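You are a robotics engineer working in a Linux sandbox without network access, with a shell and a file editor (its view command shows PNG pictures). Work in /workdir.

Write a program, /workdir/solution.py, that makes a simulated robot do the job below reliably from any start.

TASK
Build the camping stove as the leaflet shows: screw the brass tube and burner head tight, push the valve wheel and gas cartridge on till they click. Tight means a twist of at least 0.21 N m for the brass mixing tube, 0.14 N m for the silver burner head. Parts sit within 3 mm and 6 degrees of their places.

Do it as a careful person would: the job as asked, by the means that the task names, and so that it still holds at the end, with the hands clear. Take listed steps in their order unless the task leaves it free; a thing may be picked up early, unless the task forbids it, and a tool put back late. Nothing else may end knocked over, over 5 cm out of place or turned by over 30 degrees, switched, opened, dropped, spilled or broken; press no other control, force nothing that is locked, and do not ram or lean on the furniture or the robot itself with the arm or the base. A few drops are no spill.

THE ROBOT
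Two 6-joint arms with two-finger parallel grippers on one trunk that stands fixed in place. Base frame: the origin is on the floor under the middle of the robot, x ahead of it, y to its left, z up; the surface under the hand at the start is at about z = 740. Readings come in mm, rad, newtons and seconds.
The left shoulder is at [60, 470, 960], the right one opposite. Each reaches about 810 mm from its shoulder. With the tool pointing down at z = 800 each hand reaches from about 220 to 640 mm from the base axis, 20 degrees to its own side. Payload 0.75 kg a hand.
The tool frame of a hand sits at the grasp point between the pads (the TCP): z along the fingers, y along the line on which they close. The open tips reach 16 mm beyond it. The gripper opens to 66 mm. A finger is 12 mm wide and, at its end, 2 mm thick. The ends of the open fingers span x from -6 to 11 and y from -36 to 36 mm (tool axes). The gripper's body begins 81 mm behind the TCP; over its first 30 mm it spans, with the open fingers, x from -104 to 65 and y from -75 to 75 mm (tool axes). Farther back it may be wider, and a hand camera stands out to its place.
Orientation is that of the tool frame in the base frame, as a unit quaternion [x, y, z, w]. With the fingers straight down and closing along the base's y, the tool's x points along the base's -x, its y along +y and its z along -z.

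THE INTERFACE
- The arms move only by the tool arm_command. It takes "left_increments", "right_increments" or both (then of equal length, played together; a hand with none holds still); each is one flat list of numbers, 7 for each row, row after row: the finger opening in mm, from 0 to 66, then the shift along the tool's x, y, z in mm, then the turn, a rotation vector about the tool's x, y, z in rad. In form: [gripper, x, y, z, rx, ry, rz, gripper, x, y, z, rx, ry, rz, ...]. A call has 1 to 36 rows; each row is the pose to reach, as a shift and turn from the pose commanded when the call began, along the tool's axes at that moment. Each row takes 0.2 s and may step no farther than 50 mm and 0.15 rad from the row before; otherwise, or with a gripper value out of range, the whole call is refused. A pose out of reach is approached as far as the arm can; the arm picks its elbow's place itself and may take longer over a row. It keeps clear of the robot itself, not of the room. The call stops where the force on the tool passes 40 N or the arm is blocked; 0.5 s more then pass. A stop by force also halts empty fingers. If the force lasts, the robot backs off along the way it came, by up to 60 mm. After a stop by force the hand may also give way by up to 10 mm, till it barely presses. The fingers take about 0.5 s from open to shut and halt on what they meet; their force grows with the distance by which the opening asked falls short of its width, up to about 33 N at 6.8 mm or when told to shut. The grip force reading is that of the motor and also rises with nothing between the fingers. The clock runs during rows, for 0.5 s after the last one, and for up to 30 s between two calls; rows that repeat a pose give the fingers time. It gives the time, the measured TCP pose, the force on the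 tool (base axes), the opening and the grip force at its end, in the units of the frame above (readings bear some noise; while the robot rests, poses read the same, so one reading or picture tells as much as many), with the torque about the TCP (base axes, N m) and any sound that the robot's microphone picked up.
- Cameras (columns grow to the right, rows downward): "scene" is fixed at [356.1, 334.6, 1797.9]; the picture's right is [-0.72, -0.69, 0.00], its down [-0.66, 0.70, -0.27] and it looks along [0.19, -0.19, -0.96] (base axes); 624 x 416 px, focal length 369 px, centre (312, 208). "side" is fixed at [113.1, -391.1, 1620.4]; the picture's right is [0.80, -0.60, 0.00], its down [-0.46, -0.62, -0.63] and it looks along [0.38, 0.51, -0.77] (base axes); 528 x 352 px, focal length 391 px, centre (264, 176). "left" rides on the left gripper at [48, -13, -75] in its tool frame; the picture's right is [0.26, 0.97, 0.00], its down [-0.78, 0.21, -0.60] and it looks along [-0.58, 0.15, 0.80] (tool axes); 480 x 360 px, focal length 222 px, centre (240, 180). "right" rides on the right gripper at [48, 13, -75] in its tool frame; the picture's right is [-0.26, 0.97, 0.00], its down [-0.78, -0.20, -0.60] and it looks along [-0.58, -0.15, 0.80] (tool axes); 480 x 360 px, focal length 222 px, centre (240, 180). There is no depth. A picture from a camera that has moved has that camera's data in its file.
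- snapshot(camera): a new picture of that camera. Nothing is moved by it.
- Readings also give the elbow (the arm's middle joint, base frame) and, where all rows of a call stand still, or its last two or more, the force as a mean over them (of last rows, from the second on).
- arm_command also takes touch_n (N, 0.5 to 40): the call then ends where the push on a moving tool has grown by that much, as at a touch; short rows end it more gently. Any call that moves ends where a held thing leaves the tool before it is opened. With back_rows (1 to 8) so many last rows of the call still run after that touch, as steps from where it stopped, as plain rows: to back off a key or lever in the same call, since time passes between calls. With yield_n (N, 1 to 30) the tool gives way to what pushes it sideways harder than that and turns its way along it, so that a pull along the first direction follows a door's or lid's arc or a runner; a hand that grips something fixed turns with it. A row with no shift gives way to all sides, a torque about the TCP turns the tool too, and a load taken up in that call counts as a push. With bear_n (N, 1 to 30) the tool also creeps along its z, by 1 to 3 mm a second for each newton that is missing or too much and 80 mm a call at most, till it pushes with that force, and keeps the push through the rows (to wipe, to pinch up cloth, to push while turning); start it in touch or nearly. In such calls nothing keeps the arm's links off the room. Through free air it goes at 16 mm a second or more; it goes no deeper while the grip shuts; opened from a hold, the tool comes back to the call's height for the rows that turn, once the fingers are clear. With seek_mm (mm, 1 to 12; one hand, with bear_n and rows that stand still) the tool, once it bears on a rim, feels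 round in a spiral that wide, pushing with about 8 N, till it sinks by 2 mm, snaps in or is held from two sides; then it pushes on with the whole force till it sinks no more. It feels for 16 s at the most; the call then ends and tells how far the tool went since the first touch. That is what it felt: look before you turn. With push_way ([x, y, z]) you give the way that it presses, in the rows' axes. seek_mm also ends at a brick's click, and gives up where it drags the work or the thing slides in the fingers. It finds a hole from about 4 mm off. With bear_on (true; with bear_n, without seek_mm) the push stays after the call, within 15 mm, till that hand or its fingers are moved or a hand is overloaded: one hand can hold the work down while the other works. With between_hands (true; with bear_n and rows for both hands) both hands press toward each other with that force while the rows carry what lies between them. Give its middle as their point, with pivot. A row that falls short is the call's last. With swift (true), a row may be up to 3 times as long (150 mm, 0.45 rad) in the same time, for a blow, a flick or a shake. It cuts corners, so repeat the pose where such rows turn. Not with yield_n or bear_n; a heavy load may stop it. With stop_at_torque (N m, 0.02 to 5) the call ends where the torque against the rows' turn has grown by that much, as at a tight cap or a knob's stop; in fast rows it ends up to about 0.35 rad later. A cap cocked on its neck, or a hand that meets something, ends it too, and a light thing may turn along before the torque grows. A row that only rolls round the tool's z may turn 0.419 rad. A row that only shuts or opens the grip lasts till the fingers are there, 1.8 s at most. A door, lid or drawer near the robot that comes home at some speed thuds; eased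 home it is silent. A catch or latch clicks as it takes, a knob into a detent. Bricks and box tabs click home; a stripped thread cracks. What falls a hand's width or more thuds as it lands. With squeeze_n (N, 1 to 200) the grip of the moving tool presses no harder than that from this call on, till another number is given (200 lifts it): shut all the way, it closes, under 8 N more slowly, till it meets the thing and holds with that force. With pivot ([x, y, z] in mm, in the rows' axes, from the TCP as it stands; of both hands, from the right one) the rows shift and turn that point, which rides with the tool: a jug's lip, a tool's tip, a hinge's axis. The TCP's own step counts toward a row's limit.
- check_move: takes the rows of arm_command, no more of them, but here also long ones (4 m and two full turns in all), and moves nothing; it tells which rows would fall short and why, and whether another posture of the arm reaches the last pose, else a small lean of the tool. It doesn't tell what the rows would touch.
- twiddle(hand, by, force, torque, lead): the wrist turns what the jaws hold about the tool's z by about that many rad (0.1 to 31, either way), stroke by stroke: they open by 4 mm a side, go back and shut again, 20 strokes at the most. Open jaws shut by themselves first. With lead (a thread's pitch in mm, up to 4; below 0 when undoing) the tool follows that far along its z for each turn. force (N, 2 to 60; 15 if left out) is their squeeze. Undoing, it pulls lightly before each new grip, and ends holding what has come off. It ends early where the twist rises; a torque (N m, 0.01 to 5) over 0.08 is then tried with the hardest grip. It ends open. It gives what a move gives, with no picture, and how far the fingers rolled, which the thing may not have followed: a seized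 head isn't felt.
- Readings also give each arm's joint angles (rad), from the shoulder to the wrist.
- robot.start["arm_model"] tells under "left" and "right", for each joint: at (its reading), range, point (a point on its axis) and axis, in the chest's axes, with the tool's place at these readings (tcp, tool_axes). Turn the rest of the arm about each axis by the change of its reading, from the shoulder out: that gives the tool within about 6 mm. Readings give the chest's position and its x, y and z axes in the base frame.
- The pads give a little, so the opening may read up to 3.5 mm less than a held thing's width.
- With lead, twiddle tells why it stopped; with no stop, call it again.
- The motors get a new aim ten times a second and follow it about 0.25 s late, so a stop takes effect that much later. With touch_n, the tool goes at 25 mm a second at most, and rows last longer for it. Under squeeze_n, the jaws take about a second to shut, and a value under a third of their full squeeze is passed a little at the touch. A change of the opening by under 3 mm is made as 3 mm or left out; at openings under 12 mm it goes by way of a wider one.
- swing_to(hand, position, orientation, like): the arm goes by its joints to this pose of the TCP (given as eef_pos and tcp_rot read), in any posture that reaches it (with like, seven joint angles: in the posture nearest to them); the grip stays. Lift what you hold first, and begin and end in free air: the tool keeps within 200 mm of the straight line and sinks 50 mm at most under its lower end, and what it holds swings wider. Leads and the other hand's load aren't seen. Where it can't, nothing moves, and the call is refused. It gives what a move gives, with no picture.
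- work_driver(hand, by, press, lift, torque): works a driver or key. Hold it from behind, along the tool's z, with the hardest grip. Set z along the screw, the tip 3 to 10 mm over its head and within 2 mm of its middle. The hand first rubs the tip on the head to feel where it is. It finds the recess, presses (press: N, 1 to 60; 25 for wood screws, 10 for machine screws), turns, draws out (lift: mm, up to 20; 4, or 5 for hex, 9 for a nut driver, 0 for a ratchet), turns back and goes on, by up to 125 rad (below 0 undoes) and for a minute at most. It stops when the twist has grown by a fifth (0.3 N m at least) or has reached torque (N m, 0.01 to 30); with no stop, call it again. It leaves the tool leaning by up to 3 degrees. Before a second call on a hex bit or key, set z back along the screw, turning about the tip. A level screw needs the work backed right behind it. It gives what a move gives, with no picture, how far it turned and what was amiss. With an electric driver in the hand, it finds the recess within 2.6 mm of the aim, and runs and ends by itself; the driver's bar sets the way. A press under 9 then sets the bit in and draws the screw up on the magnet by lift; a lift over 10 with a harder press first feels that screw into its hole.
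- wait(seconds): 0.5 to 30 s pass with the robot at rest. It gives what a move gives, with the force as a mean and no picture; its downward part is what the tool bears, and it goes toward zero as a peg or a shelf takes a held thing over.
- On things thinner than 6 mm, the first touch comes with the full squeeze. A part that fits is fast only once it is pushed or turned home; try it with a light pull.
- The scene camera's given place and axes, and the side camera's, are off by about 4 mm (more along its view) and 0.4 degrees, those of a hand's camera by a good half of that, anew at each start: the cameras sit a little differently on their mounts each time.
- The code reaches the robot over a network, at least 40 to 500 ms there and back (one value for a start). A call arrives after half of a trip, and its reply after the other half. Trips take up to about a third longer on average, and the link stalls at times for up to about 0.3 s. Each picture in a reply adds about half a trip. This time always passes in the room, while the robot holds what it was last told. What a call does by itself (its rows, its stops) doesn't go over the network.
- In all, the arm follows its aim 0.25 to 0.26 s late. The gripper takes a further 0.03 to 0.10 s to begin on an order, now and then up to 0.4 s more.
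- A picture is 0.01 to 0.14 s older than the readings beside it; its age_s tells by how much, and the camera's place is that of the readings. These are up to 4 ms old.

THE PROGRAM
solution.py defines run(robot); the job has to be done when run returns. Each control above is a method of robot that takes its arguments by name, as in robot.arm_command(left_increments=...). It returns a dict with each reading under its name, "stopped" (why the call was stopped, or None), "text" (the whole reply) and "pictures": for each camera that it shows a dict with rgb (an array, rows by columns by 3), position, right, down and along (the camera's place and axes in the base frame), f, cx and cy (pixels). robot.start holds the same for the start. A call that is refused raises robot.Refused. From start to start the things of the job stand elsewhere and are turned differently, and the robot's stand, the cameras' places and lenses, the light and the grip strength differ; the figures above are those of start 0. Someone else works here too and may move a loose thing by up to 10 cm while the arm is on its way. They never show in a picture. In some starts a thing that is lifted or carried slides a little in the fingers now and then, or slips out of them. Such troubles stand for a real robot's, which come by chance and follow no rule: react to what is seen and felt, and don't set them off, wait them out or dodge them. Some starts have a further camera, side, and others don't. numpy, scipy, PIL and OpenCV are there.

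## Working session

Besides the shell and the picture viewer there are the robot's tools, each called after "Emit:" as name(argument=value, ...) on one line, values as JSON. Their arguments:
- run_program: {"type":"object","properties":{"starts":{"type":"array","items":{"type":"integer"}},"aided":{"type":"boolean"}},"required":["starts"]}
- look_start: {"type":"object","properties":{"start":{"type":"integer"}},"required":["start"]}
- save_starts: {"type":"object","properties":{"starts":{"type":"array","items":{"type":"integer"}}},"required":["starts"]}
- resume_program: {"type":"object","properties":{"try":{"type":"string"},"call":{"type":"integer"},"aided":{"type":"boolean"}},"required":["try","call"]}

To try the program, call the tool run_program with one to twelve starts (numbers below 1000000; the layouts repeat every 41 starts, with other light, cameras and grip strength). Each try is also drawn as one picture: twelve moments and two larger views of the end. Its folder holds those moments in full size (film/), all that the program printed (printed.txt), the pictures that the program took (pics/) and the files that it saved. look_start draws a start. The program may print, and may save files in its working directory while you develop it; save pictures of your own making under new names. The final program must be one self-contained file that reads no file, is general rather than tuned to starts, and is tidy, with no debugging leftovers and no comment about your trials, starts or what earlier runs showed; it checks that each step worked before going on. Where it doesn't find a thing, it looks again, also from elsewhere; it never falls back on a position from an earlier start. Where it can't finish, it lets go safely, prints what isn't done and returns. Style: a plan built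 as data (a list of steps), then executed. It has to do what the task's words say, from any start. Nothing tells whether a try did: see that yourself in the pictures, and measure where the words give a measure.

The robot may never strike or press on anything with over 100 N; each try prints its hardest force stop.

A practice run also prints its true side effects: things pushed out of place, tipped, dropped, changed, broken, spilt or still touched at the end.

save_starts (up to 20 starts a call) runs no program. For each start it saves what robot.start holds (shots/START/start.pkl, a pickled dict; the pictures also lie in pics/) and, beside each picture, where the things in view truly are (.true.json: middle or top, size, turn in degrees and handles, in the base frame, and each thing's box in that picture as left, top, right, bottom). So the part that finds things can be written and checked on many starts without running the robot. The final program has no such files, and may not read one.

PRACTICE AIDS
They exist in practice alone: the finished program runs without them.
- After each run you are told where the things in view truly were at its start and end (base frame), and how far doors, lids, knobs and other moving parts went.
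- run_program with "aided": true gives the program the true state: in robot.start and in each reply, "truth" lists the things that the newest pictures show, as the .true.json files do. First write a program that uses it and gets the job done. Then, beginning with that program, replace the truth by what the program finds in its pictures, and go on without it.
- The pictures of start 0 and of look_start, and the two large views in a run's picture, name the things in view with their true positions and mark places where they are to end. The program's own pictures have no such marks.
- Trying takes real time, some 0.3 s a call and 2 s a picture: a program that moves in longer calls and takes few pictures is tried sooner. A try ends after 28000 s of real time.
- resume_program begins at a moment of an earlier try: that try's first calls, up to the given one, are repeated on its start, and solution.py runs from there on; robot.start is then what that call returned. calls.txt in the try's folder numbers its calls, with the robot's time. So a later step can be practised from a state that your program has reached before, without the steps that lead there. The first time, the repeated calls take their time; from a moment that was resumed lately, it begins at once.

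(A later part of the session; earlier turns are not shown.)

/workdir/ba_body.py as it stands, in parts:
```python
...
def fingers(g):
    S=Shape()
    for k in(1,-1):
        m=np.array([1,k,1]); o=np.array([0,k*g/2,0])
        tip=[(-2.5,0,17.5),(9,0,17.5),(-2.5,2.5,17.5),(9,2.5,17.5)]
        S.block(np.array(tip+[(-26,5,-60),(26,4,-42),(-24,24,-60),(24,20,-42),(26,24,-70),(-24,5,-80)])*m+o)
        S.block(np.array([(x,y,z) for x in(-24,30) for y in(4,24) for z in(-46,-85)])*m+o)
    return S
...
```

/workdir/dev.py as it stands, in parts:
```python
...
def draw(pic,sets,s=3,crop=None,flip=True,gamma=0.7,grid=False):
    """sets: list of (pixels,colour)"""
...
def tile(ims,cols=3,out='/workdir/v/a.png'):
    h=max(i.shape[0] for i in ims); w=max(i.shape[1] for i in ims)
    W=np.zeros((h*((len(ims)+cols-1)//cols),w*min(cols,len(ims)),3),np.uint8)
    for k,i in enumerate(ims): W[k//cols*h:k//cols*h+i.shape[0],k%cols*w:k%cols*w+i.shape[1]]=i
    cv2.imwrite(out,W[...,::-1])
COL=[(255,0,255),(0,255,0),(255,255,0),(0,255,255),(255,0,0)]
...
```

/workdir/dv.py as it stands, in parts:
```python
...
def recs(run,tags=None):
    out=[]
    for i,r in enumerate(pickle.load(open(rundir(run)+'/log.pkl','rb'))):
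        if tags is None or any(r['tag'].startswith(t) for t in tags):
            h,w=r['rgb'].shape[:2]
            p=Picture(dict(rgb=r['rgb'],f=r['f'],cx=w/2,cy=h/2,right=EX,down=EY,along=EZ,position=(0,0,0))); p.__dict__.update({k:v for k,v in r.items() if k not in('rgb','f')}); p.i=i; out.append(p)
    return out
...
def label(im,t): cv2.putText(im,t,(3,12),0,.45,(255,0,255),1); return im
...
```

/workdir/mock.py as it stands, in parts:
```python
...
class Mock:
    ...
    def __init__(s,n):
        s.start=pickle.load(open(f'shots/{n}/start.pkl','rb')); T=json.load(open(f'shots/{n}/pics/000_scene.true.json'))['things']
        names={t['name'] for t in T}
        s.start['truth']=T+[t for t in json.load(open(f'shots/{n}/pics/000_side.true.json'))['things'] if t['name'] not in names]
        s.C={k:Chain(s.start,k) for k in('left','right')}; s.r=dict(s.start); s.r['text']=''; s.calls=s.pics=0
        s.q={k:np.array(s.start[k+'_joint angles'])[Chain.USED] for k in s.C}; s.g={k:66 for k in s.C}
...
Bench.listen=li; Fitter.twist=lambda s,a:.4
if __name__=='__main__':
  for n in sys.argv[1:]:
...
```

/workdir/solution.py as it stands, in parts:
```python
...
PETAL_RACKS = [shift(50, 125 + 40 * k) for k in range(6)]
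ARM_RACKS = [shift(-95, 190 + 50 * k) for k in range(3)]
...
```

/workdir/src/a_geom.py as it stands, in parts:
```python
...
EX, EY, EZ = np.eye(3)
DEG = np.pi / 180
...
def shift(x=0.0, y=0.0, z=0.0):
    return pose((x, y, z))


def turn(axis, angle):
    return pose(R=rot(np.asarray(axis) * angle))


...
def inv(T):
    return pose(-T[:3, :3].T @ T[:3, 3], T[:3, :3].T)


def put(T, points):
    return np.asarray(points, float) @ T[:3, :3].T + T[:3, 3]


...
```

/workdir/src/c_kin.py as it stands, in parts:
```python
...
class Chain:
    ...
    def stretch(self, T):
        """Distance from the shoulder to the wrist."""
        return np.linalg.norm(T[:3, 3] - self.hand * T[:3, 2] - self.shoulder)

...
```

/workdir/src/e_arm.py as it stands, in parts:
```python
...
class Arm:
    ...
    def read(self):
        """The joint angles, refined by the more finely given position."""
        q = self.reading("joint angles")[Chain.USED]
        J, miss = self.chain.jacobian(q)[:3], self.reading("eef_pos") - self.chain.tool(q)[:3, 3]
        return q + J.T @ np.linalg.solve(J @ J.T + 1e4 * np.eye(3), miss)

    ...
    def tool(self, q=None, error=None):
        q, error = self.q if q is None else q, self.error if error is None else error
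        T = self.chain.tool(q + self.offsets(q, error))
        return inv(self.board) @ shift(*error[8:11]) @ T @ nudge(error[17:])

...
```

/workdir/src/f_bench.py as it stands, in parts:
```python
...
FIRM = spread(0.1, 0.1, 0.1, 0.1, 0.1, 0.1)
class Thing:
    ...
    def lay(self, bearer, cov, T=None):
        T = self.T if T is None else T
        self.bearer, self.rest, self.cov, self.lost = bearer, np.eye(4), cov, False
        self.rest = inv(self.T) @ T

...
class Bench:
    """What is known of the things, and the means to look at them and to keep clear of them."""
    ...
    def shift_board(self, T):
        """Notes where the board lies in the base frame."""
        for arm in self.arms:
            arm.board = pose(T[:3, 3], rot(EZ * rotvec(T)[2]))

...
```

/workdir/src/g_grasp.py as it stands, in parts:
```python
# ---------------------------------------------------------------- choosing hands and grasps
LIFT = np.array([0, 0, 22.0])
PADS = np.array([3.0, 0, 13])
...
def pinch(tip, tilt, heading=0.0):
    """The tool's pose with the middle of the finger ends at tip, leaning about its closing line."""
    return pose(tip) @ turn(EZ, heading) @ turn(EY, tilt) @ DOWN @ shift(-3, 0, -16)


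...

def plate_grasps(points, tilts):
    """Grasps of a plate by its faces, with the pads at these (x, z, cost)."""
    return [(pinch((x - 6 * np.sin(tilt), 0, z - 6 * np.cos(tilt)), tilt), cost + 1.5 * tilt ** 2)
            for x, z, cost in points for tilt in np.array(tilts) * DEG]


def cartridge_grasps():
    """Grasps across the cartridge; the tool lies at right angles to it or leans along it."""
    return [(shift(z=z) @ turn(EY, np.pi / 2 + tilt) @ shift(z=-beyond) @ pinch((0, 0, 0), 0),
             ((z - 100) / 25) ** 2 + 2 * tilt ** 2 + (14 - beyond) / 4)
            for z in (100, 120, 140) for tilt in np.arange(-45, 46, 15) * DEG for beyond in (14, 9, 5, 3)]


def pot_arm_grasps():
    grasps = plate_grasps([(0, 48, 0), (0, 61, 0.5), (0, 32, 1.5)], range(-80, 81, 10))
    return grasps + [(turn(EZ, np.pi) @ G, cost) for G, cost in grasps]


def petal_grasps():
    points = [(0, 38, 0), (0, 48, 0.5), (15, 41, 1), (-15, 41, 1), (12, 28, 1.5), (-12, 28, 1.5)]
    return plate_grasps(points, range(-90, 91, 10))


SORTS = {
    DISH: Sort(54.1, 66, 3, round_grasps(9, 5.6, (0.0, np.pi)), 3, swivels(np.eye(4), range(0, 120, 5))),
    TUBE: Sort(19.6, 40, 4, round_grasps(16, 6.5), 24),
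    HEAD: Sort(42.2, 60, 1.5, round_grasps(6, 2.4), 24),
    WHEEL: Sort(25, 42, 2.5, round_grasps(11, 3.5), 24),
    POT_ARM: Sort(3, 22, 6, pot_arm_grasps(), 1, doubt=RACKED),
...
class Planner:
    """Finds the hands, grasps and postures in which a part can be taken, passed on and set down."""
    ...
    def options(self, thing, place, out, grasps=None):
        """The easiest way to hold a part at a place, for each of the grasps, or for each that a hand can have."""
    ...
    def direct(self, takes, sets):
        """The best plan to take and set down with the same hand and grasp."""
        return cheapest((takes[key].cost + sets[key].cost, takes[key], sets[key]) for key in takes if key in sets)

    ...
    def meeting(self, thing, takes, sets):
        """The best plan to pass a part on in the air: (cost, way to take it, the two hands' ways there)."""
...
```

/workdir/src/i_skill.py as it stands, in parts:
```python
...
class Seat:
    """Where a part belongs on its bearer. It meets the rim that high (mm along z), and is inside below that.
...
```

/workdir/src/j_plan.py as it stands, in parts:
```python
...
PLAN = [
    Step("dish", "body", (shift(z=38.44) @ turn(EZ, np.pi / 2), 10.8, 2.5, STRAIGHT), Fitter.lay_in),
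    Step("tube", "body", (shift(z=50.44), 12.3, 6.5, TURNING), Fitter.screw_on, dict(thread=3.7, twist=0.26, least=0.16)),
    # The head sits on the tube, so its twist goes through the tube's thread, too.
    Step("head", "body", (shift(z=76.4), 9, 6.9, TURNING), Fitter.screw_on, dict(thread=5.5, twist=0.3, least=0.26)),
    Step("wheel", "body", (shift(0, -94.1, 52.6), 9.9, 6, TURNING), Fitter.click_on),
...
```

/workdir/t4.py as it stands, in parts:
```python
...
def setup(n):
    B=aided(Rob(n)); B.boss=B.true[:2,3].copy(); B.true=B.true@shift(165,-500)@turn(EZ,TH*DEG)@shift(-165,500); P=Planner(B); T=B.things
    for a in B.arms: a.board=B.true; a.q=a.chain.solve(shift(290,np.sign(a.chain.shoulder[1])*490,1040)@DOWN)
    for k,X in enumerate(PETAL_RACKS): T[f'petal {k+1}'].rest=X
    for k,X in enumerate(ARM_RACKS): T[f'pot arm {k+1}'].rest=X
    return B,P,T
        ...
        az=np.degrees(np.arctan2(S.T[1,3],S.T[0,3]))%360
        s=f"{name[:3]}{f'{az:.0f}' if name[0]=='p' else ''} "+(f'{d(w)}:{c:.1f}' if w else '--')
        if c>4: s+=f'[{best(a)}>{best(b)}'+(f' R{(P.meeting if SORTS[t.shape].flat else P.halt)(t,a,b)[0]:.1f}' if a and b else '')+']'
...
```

```bash
cd /workdir && cp -r src old/src7 && python - <<'E'
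import re
s=open('src/g_grasp.py').read()
old=s[s.index('def plate_grasps'):s.index('def cartridge_grasps')]
new='''def plate_grasps(points, tilts, sides=(0,)):
    """Grasps of a plate by its faces, with the pads at these (x, z, cost).

    Those cost more in which the hand's camera can't see the plate's foot past the fingers.
    """
    grasps = []
    for (x, z, cost), tilt, side in itertools.product(points, np.array(tilts) * DEG, sides):
        grasp = turn(EZ, side) @ pinch((x - 6 * np.sin(tilt), 0, z - 6 * np.cos(tilt)), tilt)
        foot = put(inv(grasp), [(-8, 0, 0), (8, 0, 0)]) - [48, 0, -75]
        seen = (np.abs(foot[:, 0] / foot[:, 2] + 0.17) < 0.22).any()
        grasps.append((grasp, cost + 1.5 * tilt ** 2 + BLIND * (not seen)))
    return grasps


'''
s=s.replace(old,new)
old=s[s.index('def pot_arm_grasps'):s.index('def petal_grasps')]
new='''def pot_arm_grasps():
    return plate_grasps([(0, 48, 0), (0, 61, 0.5), (0, 32, 1.5)], range(-80, 81, 10), (0, np.pi))


'''
s=s.replace(old,new).replace("LIFT = np.array","import os; BLIND=float(os.environ.get('BLIND',2.5))\nLIFT = np.array",1)
open('src/g_grasp.py','w').write(s)
E
cat > t19.py <<'E'
"""plates' planning per boss position: python t19.py x,y ..."""
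exec(open('dv.py').read())
def NOTE(*a): pass
class Rob:
    def __init__(s,n): s.start=pickle.load(open(f'shots/{n}/start.pkl','rb'))
def setup(x,y):
    B=Bench(Rob(0)); T0=shift(x,y,755)
    if x>490: T0=T0@shift(165,-500)@turn(EZ,5.15*DEG)@shift(-165,500)
    B.shift_board(T0); T=B.things
    for a in B.arms: a.q=a.parking
    for k,X in enumerate(PETAL_RACKS): T[f'petal {k+1}'].rest=X
    for k,X in enumerate(ARM_RACKS): T[f'pot arm {k+1}'].rest=X
    return B,Planner(B),T
def seen(w):
    foot=put(inv(w.grasp),[(-8,0,0),(8,0,0)])-[48,0,-75]; return (np.abs(foot[:,0]/foot[:,2]+.17)<.22).any()
def d(w):
    t=w.arm.tool(w.q); return f'{w.arm.side[0]}{np.degrees(np.arccos(-t[2,2])):.0f}/{w.arm.chain.stretch(w.arm.chain.tool(w.q)):.0f}{"" if seen(w) else "B"}'
if __name__=='__main__':
  for a in sys.argv[1:]:
    B,P,T=setup(*eval(a)); t0=time.time(); out=[]
    for st in PLAN[:-1]:
        t=T[st.part]; S=Seat(T[st.bearer],*st.seat)
        if SORTS[t.shape].flat:
            takes=P.takes(t); sets=P.options(t,S.T,S.out); c,_,w=P.direct(takes,sets); s=d(w)+f':{c:.1f}' if w else '--'
            if takes and sets and c>3+sum(min(w.cost for w in ws.values()) for ws in(takes,sets)):
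                r,_,ws=P.meeting(t,takes,sets)
                if r+1<c: s='R'+d([w for w in sets.values() if w.arm is ws[1].arm and w.grasp is ws[1].grasp][0])+f':{r:.1f}'
            out.append(s)
        t.lay(S.bearer,FIRM,S.T)
    print(a,' '.join(f'{o:14}' for o in out),flush=True)
E
export OMP_NUM_THREADS=1
P="558,150 558,200 508,150 508,100 458,50 508,0 558,100 458,0 458,200 408,150 458,150 408,100 408,50 408,0 458,100 558,50"
(BLIND=0 python t19.py $P > v/b0.txt 2>&1 &) ; BLIND=2.5 python t19.py $P > v/b1.txt 2>&1; sleep 5; cat v/b0.txt; echo; cat v/b1.txt
```

```text
558,150 l20/543:0.3    l0/546:0.2     l10/553:0.2    Rr52/560:4.1   l20/576:0.6    l20/461:0.1    l20/445:0.1    l52/564B:3.8   l20/525:0.1   
/workdir/t19.py:17: RuntimeWarning: invalid value encountered in arccos
  t=w.arm.tool(w.q); return f'{w.arm.side[0]}{np.degrees(np.arccos(-t[2,2])):.0f}/{w.arm.chain.stretch(w.arm.chain.tool(w.q)):.0f}{"" if seen(w) else "B"}'
558,200 l10/551:0.1    lnan/521:0.1   l0/531:0.1     Rr71/571:7.1   l20/539:0.1    l20/428:0.1    l20/418:0.1    l34/588:3.6    l17/543:0.1   
508,150 l10/540:0.1    l0/506:0.2     l0/525:0.1     Rr43/552:2.9   l20/545:0.2    l20/427:0.1    l20/406:0.1    l26/577B:1.0   l17/517:0.0   
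508,100 l20/538:0.3    l0/536:0.2     l0/561:0.2     Rr34/544:2.7   l26/556:0.9    l20/465:0.1    l17/445:0.1    l34/577B:2.5   l17/540:0.0   
458,50 l20/557:0.4    l10/532:0.2    l10/573:0.4    Rr34/509:2.6   l26/569:1.1    l20/480:0.1    l17/465:0.1    l52/561B:3.4   l20/528:0.1   
508,0 l30/576B:1.4   l20/548B:0.4   Rr30/471B:3.8  Rr34/477:2.4   Rr34/552:2.9   l20/547:0.2    l17/515:0.1    l52/582B:4.0   l20/563:0.3   
558,100 l20/574:0.7    l10/550:0.2    l20/584B:1.3   Rr43/549:2.7   l26/584:1.9    l20/496:0.1    l20/475:0.1    l52/581B:4.2   l20/547:0.2   
458,0 l30/561:0.9    l20/540B:0.4   Rr70/405B:3.7  Rr34/474:2.5   l34/581:3.2    l20/521:0.1    l17/500:0.1    l52/586B:4.6   l20/558:0.3   
458,200 l0/532:0.0     l0/468:0.1     l0/474:0.1     l26/574:0.8    l17/513:0.0    l20/370:0.1    l20/364:0.1    l26/556B:0.6   l17/496:0.0   
408,150 l0/523:0.0     l0/455:0.2     l0/471:0.1     l26/577B:1.0   l17/522:0.0    l20/372:0.1    l20/354:0.1    l20/555:0.2    l17/471:0.0   
458,150 l10/525:0.1    l0/494:0.1     l0/506:0.1     Rr43/557:3.3   l20/517:0.1    l20/404:0.1    l20/392:0.1    l26/576B:1.0   l17/515:0.0   
408,100 l10/522:0.1    l0/487:0.2     l0/509:0.1     Rr34/514:2.7   l20/531:0.1    l20/412:0.1    l17/396:0.1    l26/556B:0.6   l17/496:0.0   
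408,50 l10/559:0.2    l0/522:0.2     l0/548:0.1     Rr34/475:2.7   l20/575:0.6    l20/453:0.1    l17/431:0.1    l26/584B:1.6   l17/524:0.0   
408,0 l20/564:0.5    l10/531:0.2    l10/588:1.7    Rr34/438:2.7   l34/571:2.2    l20/497:0.1    l17/468:0.1    l43/565B:2.4   l20/520:0.1   
458,100 l10/557:0.2    l0/524:0.2     l0/541:0.1     Rr34/545:2.8   l20/557:0.3    l20/441:0.1    l20/423:0.1    l34/581:2.7    l17/538:0.0   

558,150 l20/543:0.3    l0/546:0.2     l10/553:0.2    Rr52/560:4.1   l20/576:0.6    l20/461:0.1    l20/445:0.1    l43/585:4.7    l20/525:0.1   
/workdir/t19.py:17: RuntimeWarning: invalid value encountered in arccos
  t=w.arm.tool(w.q); return f'{w.arm.side[0]}{np.degrees(np.arccos(-t[2,2])):.0f}/{w.arm.chain.stretch(w.arm.chain.tool(w.q)):.0f}{"" if seen(w) else "B"}'
558,200 l10/551:0.1    lnan/521:0.1   l0/531:0.1     Rr71/571:7.1   l20/539:0.1    l20/428:0.1    l20/418:0.1    l34/588:3.6    l17/543:0.1   
508,150 l10/540:0.1    l0/506:0.2     l0/525:0.1     Rr43/552:4.2   l20/545:0.2    l20/427:0.1    l20/406:0.1    l26/581:1.3    l17/517:0.0   
508,100 l20/538:0.3    l0/536:0.2     l0/561:0.2     Rr43/514:3.8   l26/556:0.9    l20/465:0.1    l17/445:0.1    l34/581:2.5    l17/540:0.0   
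458,50 l20/557:0.4    l10/532:0.2    l10/573:0.4    Rr34/509:3.8   l26/569:1.1    l20/480:0.1    l17/465:0.1    l43/584:3.9    l20/528:0.1   
508,0 l40/552:1.5    l20/553:0.5    Rr60/394B:5.1  Rr34/477:3.7   Rr26/536:2.9   l20/547:0.2    l17/515:0.1    l52/586:4.5    l20/563:0.3   
558,100 l20/574:0.7    l10/550:0.2    l10/589:1.7    Rr43/549:3.7   l26/584:1.9    l20/496:0.1    l20/475:0.1    l52/584:4.8    l20/547:0.2   
458,0 l30/561:0.9    l10/565:0.4    Rr70/406:4.8   Rr34/474:3.8   l34/581:3.2    l20/521:0.1    l17/500:0.1    l52/582:5.1    l20/558:0.3   
458,200 l0/532:0.0     l0/468:0.1     l0/474:0.1     l26/574:0.8    l17/513:0.0    l20/370:0.1    l20/364:0.1    l26/559:0.6    l17/496:0.0   
408,150 l0/523:0.0     l0/455:0.2     l0/471:0.1     l26/579:1.1    l17/522:0.0    l20/372:0.1    l20/354:0.1    l20/555:0.2    l17/471:0.0   
458,150 l10/525:0.1    l0/494:0.1     l0/506:0.1     l52/579:4.8    l20/517:0.1    l20/404:0.1    l20/392:0.1    l26/579:1.1    l17/515:0.0   
408,100 l10/522:0.1    l0/487:0.2     l0/509:0.1     Rr34/509:3.3   l20/531:0.1    l20/412:0.1    l17/396:0.1    l26/560:0.8    l17/496:0.0   
408,50 l10/559:0.2    l0/522:0.2     l0/548:0.1     Rr34/475:3.9   l20/575:0.6    l20/453:0.1    l17/431:0.1    l26/576:2.0    l17/524:0.0   
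408,0 l20/564:0.5    l10/531:0.2    l10/588:1.7    Rr34/438:4.0   l34/571:2.2    l20/497:0.1    l17/468:0.1    l43/569:2.5    l20/520:0.1   
458,100 l10/557:0.2    l0/524:0.2     l0/541:0.1     Rr34/540:3.8   l20/557:0.3    l20/441:0.1    l20/423:0.1    l34/581:2.7    l17/538:0.0   
558,50 l30/575:1.2    l20/559:0.8    Rr70/454:5.0   Rr43/516:3.5   l34/593:4.9    l20/534:0.1    l17/514:0.1    l61/586:6.6    l20/573:0.5   
```

```bash
cd /workdir && for d in runs/030* runs/031*; do echo $d; grep -B1 "seated" $d/notes.txt | grep -v "^--" | paste - - | sed -E 's/ +/ /g' | cut -c1-170; done
```

```text
runs/030_start0
 l dish n1014 sup0.70 z0.5 [-0. 0.05 0.01 0.07 -0.05 -0.11] #46	[295] seated [-0. 0.05 0.01 0.07 -0.05 -0.1 ]
 l pot arm 1 n129 sup0.69 z0.8 [-0.16 0.21 -0.03 0.21 -0.04 0.07] #99	[1219] seated [-0.16 0.21 -0.03 0.2 -0.04 0.07]
 l pot arm 2 n136 sup0.72 z0.9 [-0.29 0.12 -0.01 0.18 -0.23 0.31] #104	[1267] seated [-0.29 0.12 -0.01 0.18 -0.22 0.31]
 l pot arm 3 n77 sup0.66 z0.2 [-0. -0.03 0. 0.06 -0.07 0.16] #109	[1314] seated [-0. -0.03 0. 0.06 -0.07 0.16]
 r petal 1 n91 sup0.75 z1.6 [-0.07 0.63 0.01 5.79 -0.04 0.04] #117	[1418] seated [-0.07 0.63 0.01 5.76 -0.04 0.04]
 l petal 2 n91 sup0.80 z1.5 [-0.03 0.05 -0. 4.83 -0.05 0.15] #122	[1485] seated [-0.03 0.05 -0. 4.81 -0.04 0.15]
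 l petal 3 n51 sup0.83 z1.3 [-0.06 0.34 0. 5.06 -0.05 0.22] #127	[1528] seated [-0.06 0.34 0. 5.04 -0.05 0.22]
 l petal 4 n100 sup0.82 z2.0 [ 0.57 0.6 -0.07 5.37 0.27 0.01] #132	[1568] seated [ 0.57 0.6 -0.07 5.34 0.27 0.01]
 l petal 5 n83 sup0.83 z1.5 [-0.19 0.16 0.02 4.96 -0.16 -0.22] #137	[1626] seated [-0.19 0.16 0.02 4.94 -0.16 -0.22]
 l petal 6 n100 sup0.82 z1.4 [ 0.11 0.5 -0.01 5.21 0.12 -0.1 ] #142	[1667] seated [ 0.11 0.5 -0.01 5.19 0.12 -0.1 ]
runs/030_start17
 l dish n990 sup0.65 z0.4 [ 0.01 0.03 -0.02 0.03 -0.06 -0.06] #29	[250] seated [ 0.01 0.03 -0.02 0.03 -0.06 -0.06]
 l pot arm 1 n116 sup0.32 z2.1 [ 0. 0.52 -0. 8.38 -0.01 0.28] #77	[1069] seated [0. 0. 0. 0. 0. 0.]
 l pot arm 2 n115 sup0.70 z0.9 [-0.14 0.24 -0. 0.24 -0.05 0.38] #84	[1133] seated [-0.14 0.24 -0. 0.24 -0.05 0.38]
 l pot arm 3 n141 sup0.70 z1.1 [-0.23 -0.28 -0.01 -2.83 -0.28 -0.12] #89	[1180] seated [-0.23 -0.28 -0.01 -2.82 -0.28 -0.12]
 r petal 1 n70 sup0.41 z2.3 [ 0.03 -0.2 -0.01 -7.65 0.01 -0.43] #97	[1281] seated [ 0.03 -0.2 -0.01 -7.61 0.01 -0.43]
runs/030_start20
 r dish n995 sup0.65 z0.1 [-0.01 0.01 -0.01 0. 0.01 -0.02] #25	[175] seated [-0.01 0.01 -0.01 0. 0.01 -0.02]
 l pot arm 1 n135 sup0.62 z0.5 [-0.04 -0.12 -0. -0.09 -0.03 -0.36] #74	[1029] seated [-0.04 -0.12 -0. -0.09 -0.03 -0.36]
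 l pot arm 2 n117 sup0.67 z0.9 [-0.29 0.11 -0.02 0.11 -0.28 0.17] #79	[1075] seated [-0.29 0.11 -0.02 0.11 -0.28 0.17]
 l pot arm 3 n134 sup0.67 z1.3 [-0.43 -0.01 -0.03 0.07 -0.41 -0.19] #84	[1119] seated [-0.43 -0.01 -0.03 0.07 -0.41 -0.19]
 r petal 1 n100 sup0.30 z2.3 [-0.08 -0.04 -0.03 -6.87 -0.03 -0.11] #92	[1204] seated [ 0. -0. 0. -0. -0. -0.]
 l petal 2 n91 sup0.73 z1.7 [0.19 0.11 0.01 5.25 0.18 0.05] #97	[1268] seated [0.19 0.11 0.01 5.22 0.18 0.05]
 l petal 3 n91 sup0.78 z1.6 [-0.2 0.29 -0. 5.4 -0.15 0.56] #104	[1327] seated [-0.2 0.29 -0. 5.37 -0.15 0.55]
 l petal 4 n108 sup0.83 z1.9 [ 0.07 -0.02 -0. 5.27 0.08 0.02] #111	[1383] seated [ 0.07 -0.02 -0. 5.24 0.08 0.02]
 l petal 5 n104 sup0.44 z2.4 [-0.02 -0.26 -0.01 -8.15 -0.02 0.79] #116	[1435] seated [-0.02 -0.26 -0.01 -8.11 -0.02 0.79]
 l petal 6 n105 sup0.74 z2.1 [ 0.61 0.42 -0.02 5.5 0.39 0.2 ] #121	[1478] seated [ 0.61 0.42 -0.02 5.47 0.39 0.2 ]
runs/030_start8
 r dish n979 sup0.66 z0.3 [-0. -0.01 -0. -0. 0.06 0.06] #43	[240] seated [-0. -0.01 -0. -0. 0.06 0.06]
runs/031_start17
 l dish n984 sup0.65 z0.3 [ 0.01 0.01 -0.03 0.02 -0.06 -0.04] #29	[252] seated [ 0.01 0.01 -0.03 0.02 -0.06 -0.04]
 l pot arm 1 n143 sup0.66 z0.9 [-0.2 0.01 -0.01 -0. -0.13 -0.72] #45	[440] seated [-0.2 0.01 -0.01 -0. -0.13 -0.72]
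 l petal 2 n79 sup0.66 z1.5 [-0.09 0.44 0.01 5.8 -0.04 -0.2 ] #61	[618] seated [-0.09 0.44 0.01 5.77 -0.04 -0.19]
 l petal 3 n98 sup0.63 z2.5 [0.29 0.94 0.03 7.75 0.19 0.15] #78	[890] seated [0.29 0.94 0.03 7.71 0.19 0.15]
runs/031_start18
 r dish n952 sup0.69 z0.4 [-0.01 -0.01 0.01 0.06 0.05 0.01] #25	[188] seated [-0.01 -0.01 0.01 0.06 0.05 0.01]
 l pot arm 1 n144 sup0.74 z0.5 [-0.09 0.05 -0.02 0.01 -0.05 -0.43] #42	[375] seated [-0.09 0.05 -0.02 0.01 -0.05 -0.43]
 l petal 2 n78 sup0.51 z2.5 [0.07 0.78 0.02 8.67 0. 0.97] #63	[765] seated [0.07 0.78 0.02 8.63 0. 0.97]
 l petal 3 n74 sup0.69 z2.3 [ 0.32 0.86 0.02 7.37 0.23 -0.11] #81	[1028] seated [ 0.32 0.86 0.02 7.33 0.23 -0.11]
runs/031_start37
 l dish n1011 sup0.71 z0.5 [ 0.01 0.02 0.01 0.1 -0.04 -0.04] #29	[241] seated [ 0.01 0.02 0.01 0.1 -0.04 -0.04]
 l pot arm 1 n144 sup0.75 z0.4 [-0.07 -0.09 -0.02 -0.07 -0.12 -0. ] #45	[428] seated [-0.07 -0.09 -0.02 -0.07 -0.12 -0. ]
 l petal 2 n76 sup0.72 z1.6 [-0.18 0.44 -0.01 6.02 -0.18 -0.27] #61	[635] seated [-0.18 0.44 -0.01 5.99 -0.18 -0.27]
 l petal 3 n92 sup0.81 z1.6 [-0.19 0.49 -0.02 5.82 -0.13 -0.22] #78	[934] seated [-0.19 0.49 -0.02 5.79 -0.13 -0.22]
runs/031_start8
 r dish n984 sup0.67 z0.9 [ 0.09 -0.16 -0.12 -0.1 0.05 0.25] #43	[238] seated [ 0.09 -0.16 -0.12 -0.1 0.05 0.25]
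 l pot arm 1 n88 sup0.66 z1.3 [0.35 0.08 0.02 0.18 0.32 0.88] #62	[598] seated [0.35 0.08 0.02 0.18 0.32 0.88]
 l petal 3 n91 sup0.78 z2.0 [-0.04 -0.14 -0.01 4.87 -0.02 -0.16] #78	[823] seated [-0.04 -0.14 -0.01 4.84 -0.02 -0.16]
```

```bash
cd /workdir && ls runs/031_start18 runs/031_start18/film | head -50; cat runs/031_start18/printed.txt | tail -5 | cut -c1-1500; grep -n "petal 3 seek" -A22 runs/031_start18/notes.txt | tail -24 | cut -c1-150
```

```text
runs/031_start18:
calls.txt
ck_dish.pkl
ck_petal2.pkl
ck_petal3.pkl
ck_potarm1.pkl
film
film.png
log.pkl
notes.txt
pics
printed.txt
solution.py

runs/031_start18/film:
00_0s.png
01_38s.png
02_84s.png
03_119s.png
04_164s.png
05_237s.png
06_339s.png
07_491s.png
08_677s.png
09_793s.png
10_927s.png
11_1029s.png
598-  l body n859 sup0.71 z0.2 [ 0.05  0.07 -0.06  0.03 -0.01  0.01] #78
599-  l dish n773 sup0.71 z0.3 [-0.02 -0.05 -0.05 -0.04 -0.    0.  ] #78
600-  l near n48 sup0.61 z0.2 [-0.   -0.    0.26  0.08 -0.11 -0.05] #78
601-  l far n47 sup0.66 z0.5 [-1.45 -0.17 -0.38 -0.09  2.27 -0.16] #78
602-[988]   toward [0. 0.] 15 -> [ 1.53  2.18 15.91  0.31 -0.53  0.36] [-3.7  5.3  3.2]
603-[992]   toward [0. 0.] 7 -> [-0.52 -0.17  7.25 -0.1   0.17 -0.16] [ 1.3 -2.7  4.2]
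--
614:[1010] RESULT petal 3 seek [-1.18 -1.6 ] 1 18.4 at [-3.07  0.94 -0.01] slid [-0.24  0.05  0.47]
615-  l look n214 sup0.85 z0.5 [-0.08  0.08 -0.03  0.02 -0.    0.  ] #80
616-  l body n845 sup0.71 z0.2 [-0.06  0.03  0.04  0.01 -0.   -0.02] #80
617-  l dish n751 sup0.71 z0.3 [-0.02 -0.05 -0.03 -0.04  0.01 -0.  ] #80
618-  l near n48 sup0.62 z0.1 [ 0.16 -0.    0.1   0.02 -0.21 -0.04] #80
619-  l far n7 sup0.00 z0.0 [0. 0. 0. 0. 0. 0.] #80
620-[1014]   toward [0. 0.] 15 -> [-1.35 -0.62 15.12  0.04  0.18 -0.39] [-0.6 -0.3  4.3]
621-[1018]   settled [ 0.65 -0.21 11.77]
622-[1020]   toward [0. 0.] 5 -> [ 0.46  0.12  5.53 -0.09 -0.1   0.08] [-6.   9.8  1.8]
623-[1022]   toward [0. 0.] 1 -> [-1.4   0.85  2.24 -0.11  0.26  0.05] [-1.3  0.9  6. ]
624-[1023]   push 5 -> [-2.85  0.7  -0.01 -0.2   0.43  0.22] [ 0.7 -2.8  7.9]
625-  l look n210 sup0.85 z1.3 [-0.17  0.1  -0.12  0.12  0.02  0.03] #81
626-  l body n1326 sup0.63 z2.0 [ 0.21  0.09 -0.39  0.34 -0.16  0.31] #81
627-  l dish n1162 sup0.62 z0.7 [-0.06  0.01  0.07 -0.05  0.03 -0.06] #81
628-  l petal 3 n74 sup0.69 z2.3 [ 0.32  0.86  0.02  7.37  0.23 -0.11] #81
629-[1028] seated [ 0.32  0.86  0.02  7.33  0.23 -0.11]
630-real 1623.411163304001 cpu 74.970409139 {'calls': 1484.264201502996, 'pics': 62.9245722799933} calls 561 pics 82
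```

```bash
cd /workdir && python - <<'E'
exec(open('dv.py').read())
ims=[]
for run,idx in (('031_start18',(63,81)),('031_start17',(61,78)),('030_start17',(77,97)),('030_start20',(92,116))):
    R=recs(run)
    for i in idx:
        p=R[i]; sets=[(f[2],COL[k%5]) for k,f in enumerate(p.fits) if f[0].startswith(('petal','pot'))]
        ims.append(label(draw(p,sets,1.6,(110,20,370,260),gamma=.7),f'{run} {i}'))
tile(ims,4,'v/a.png')
E
```

```text
(no output)
```

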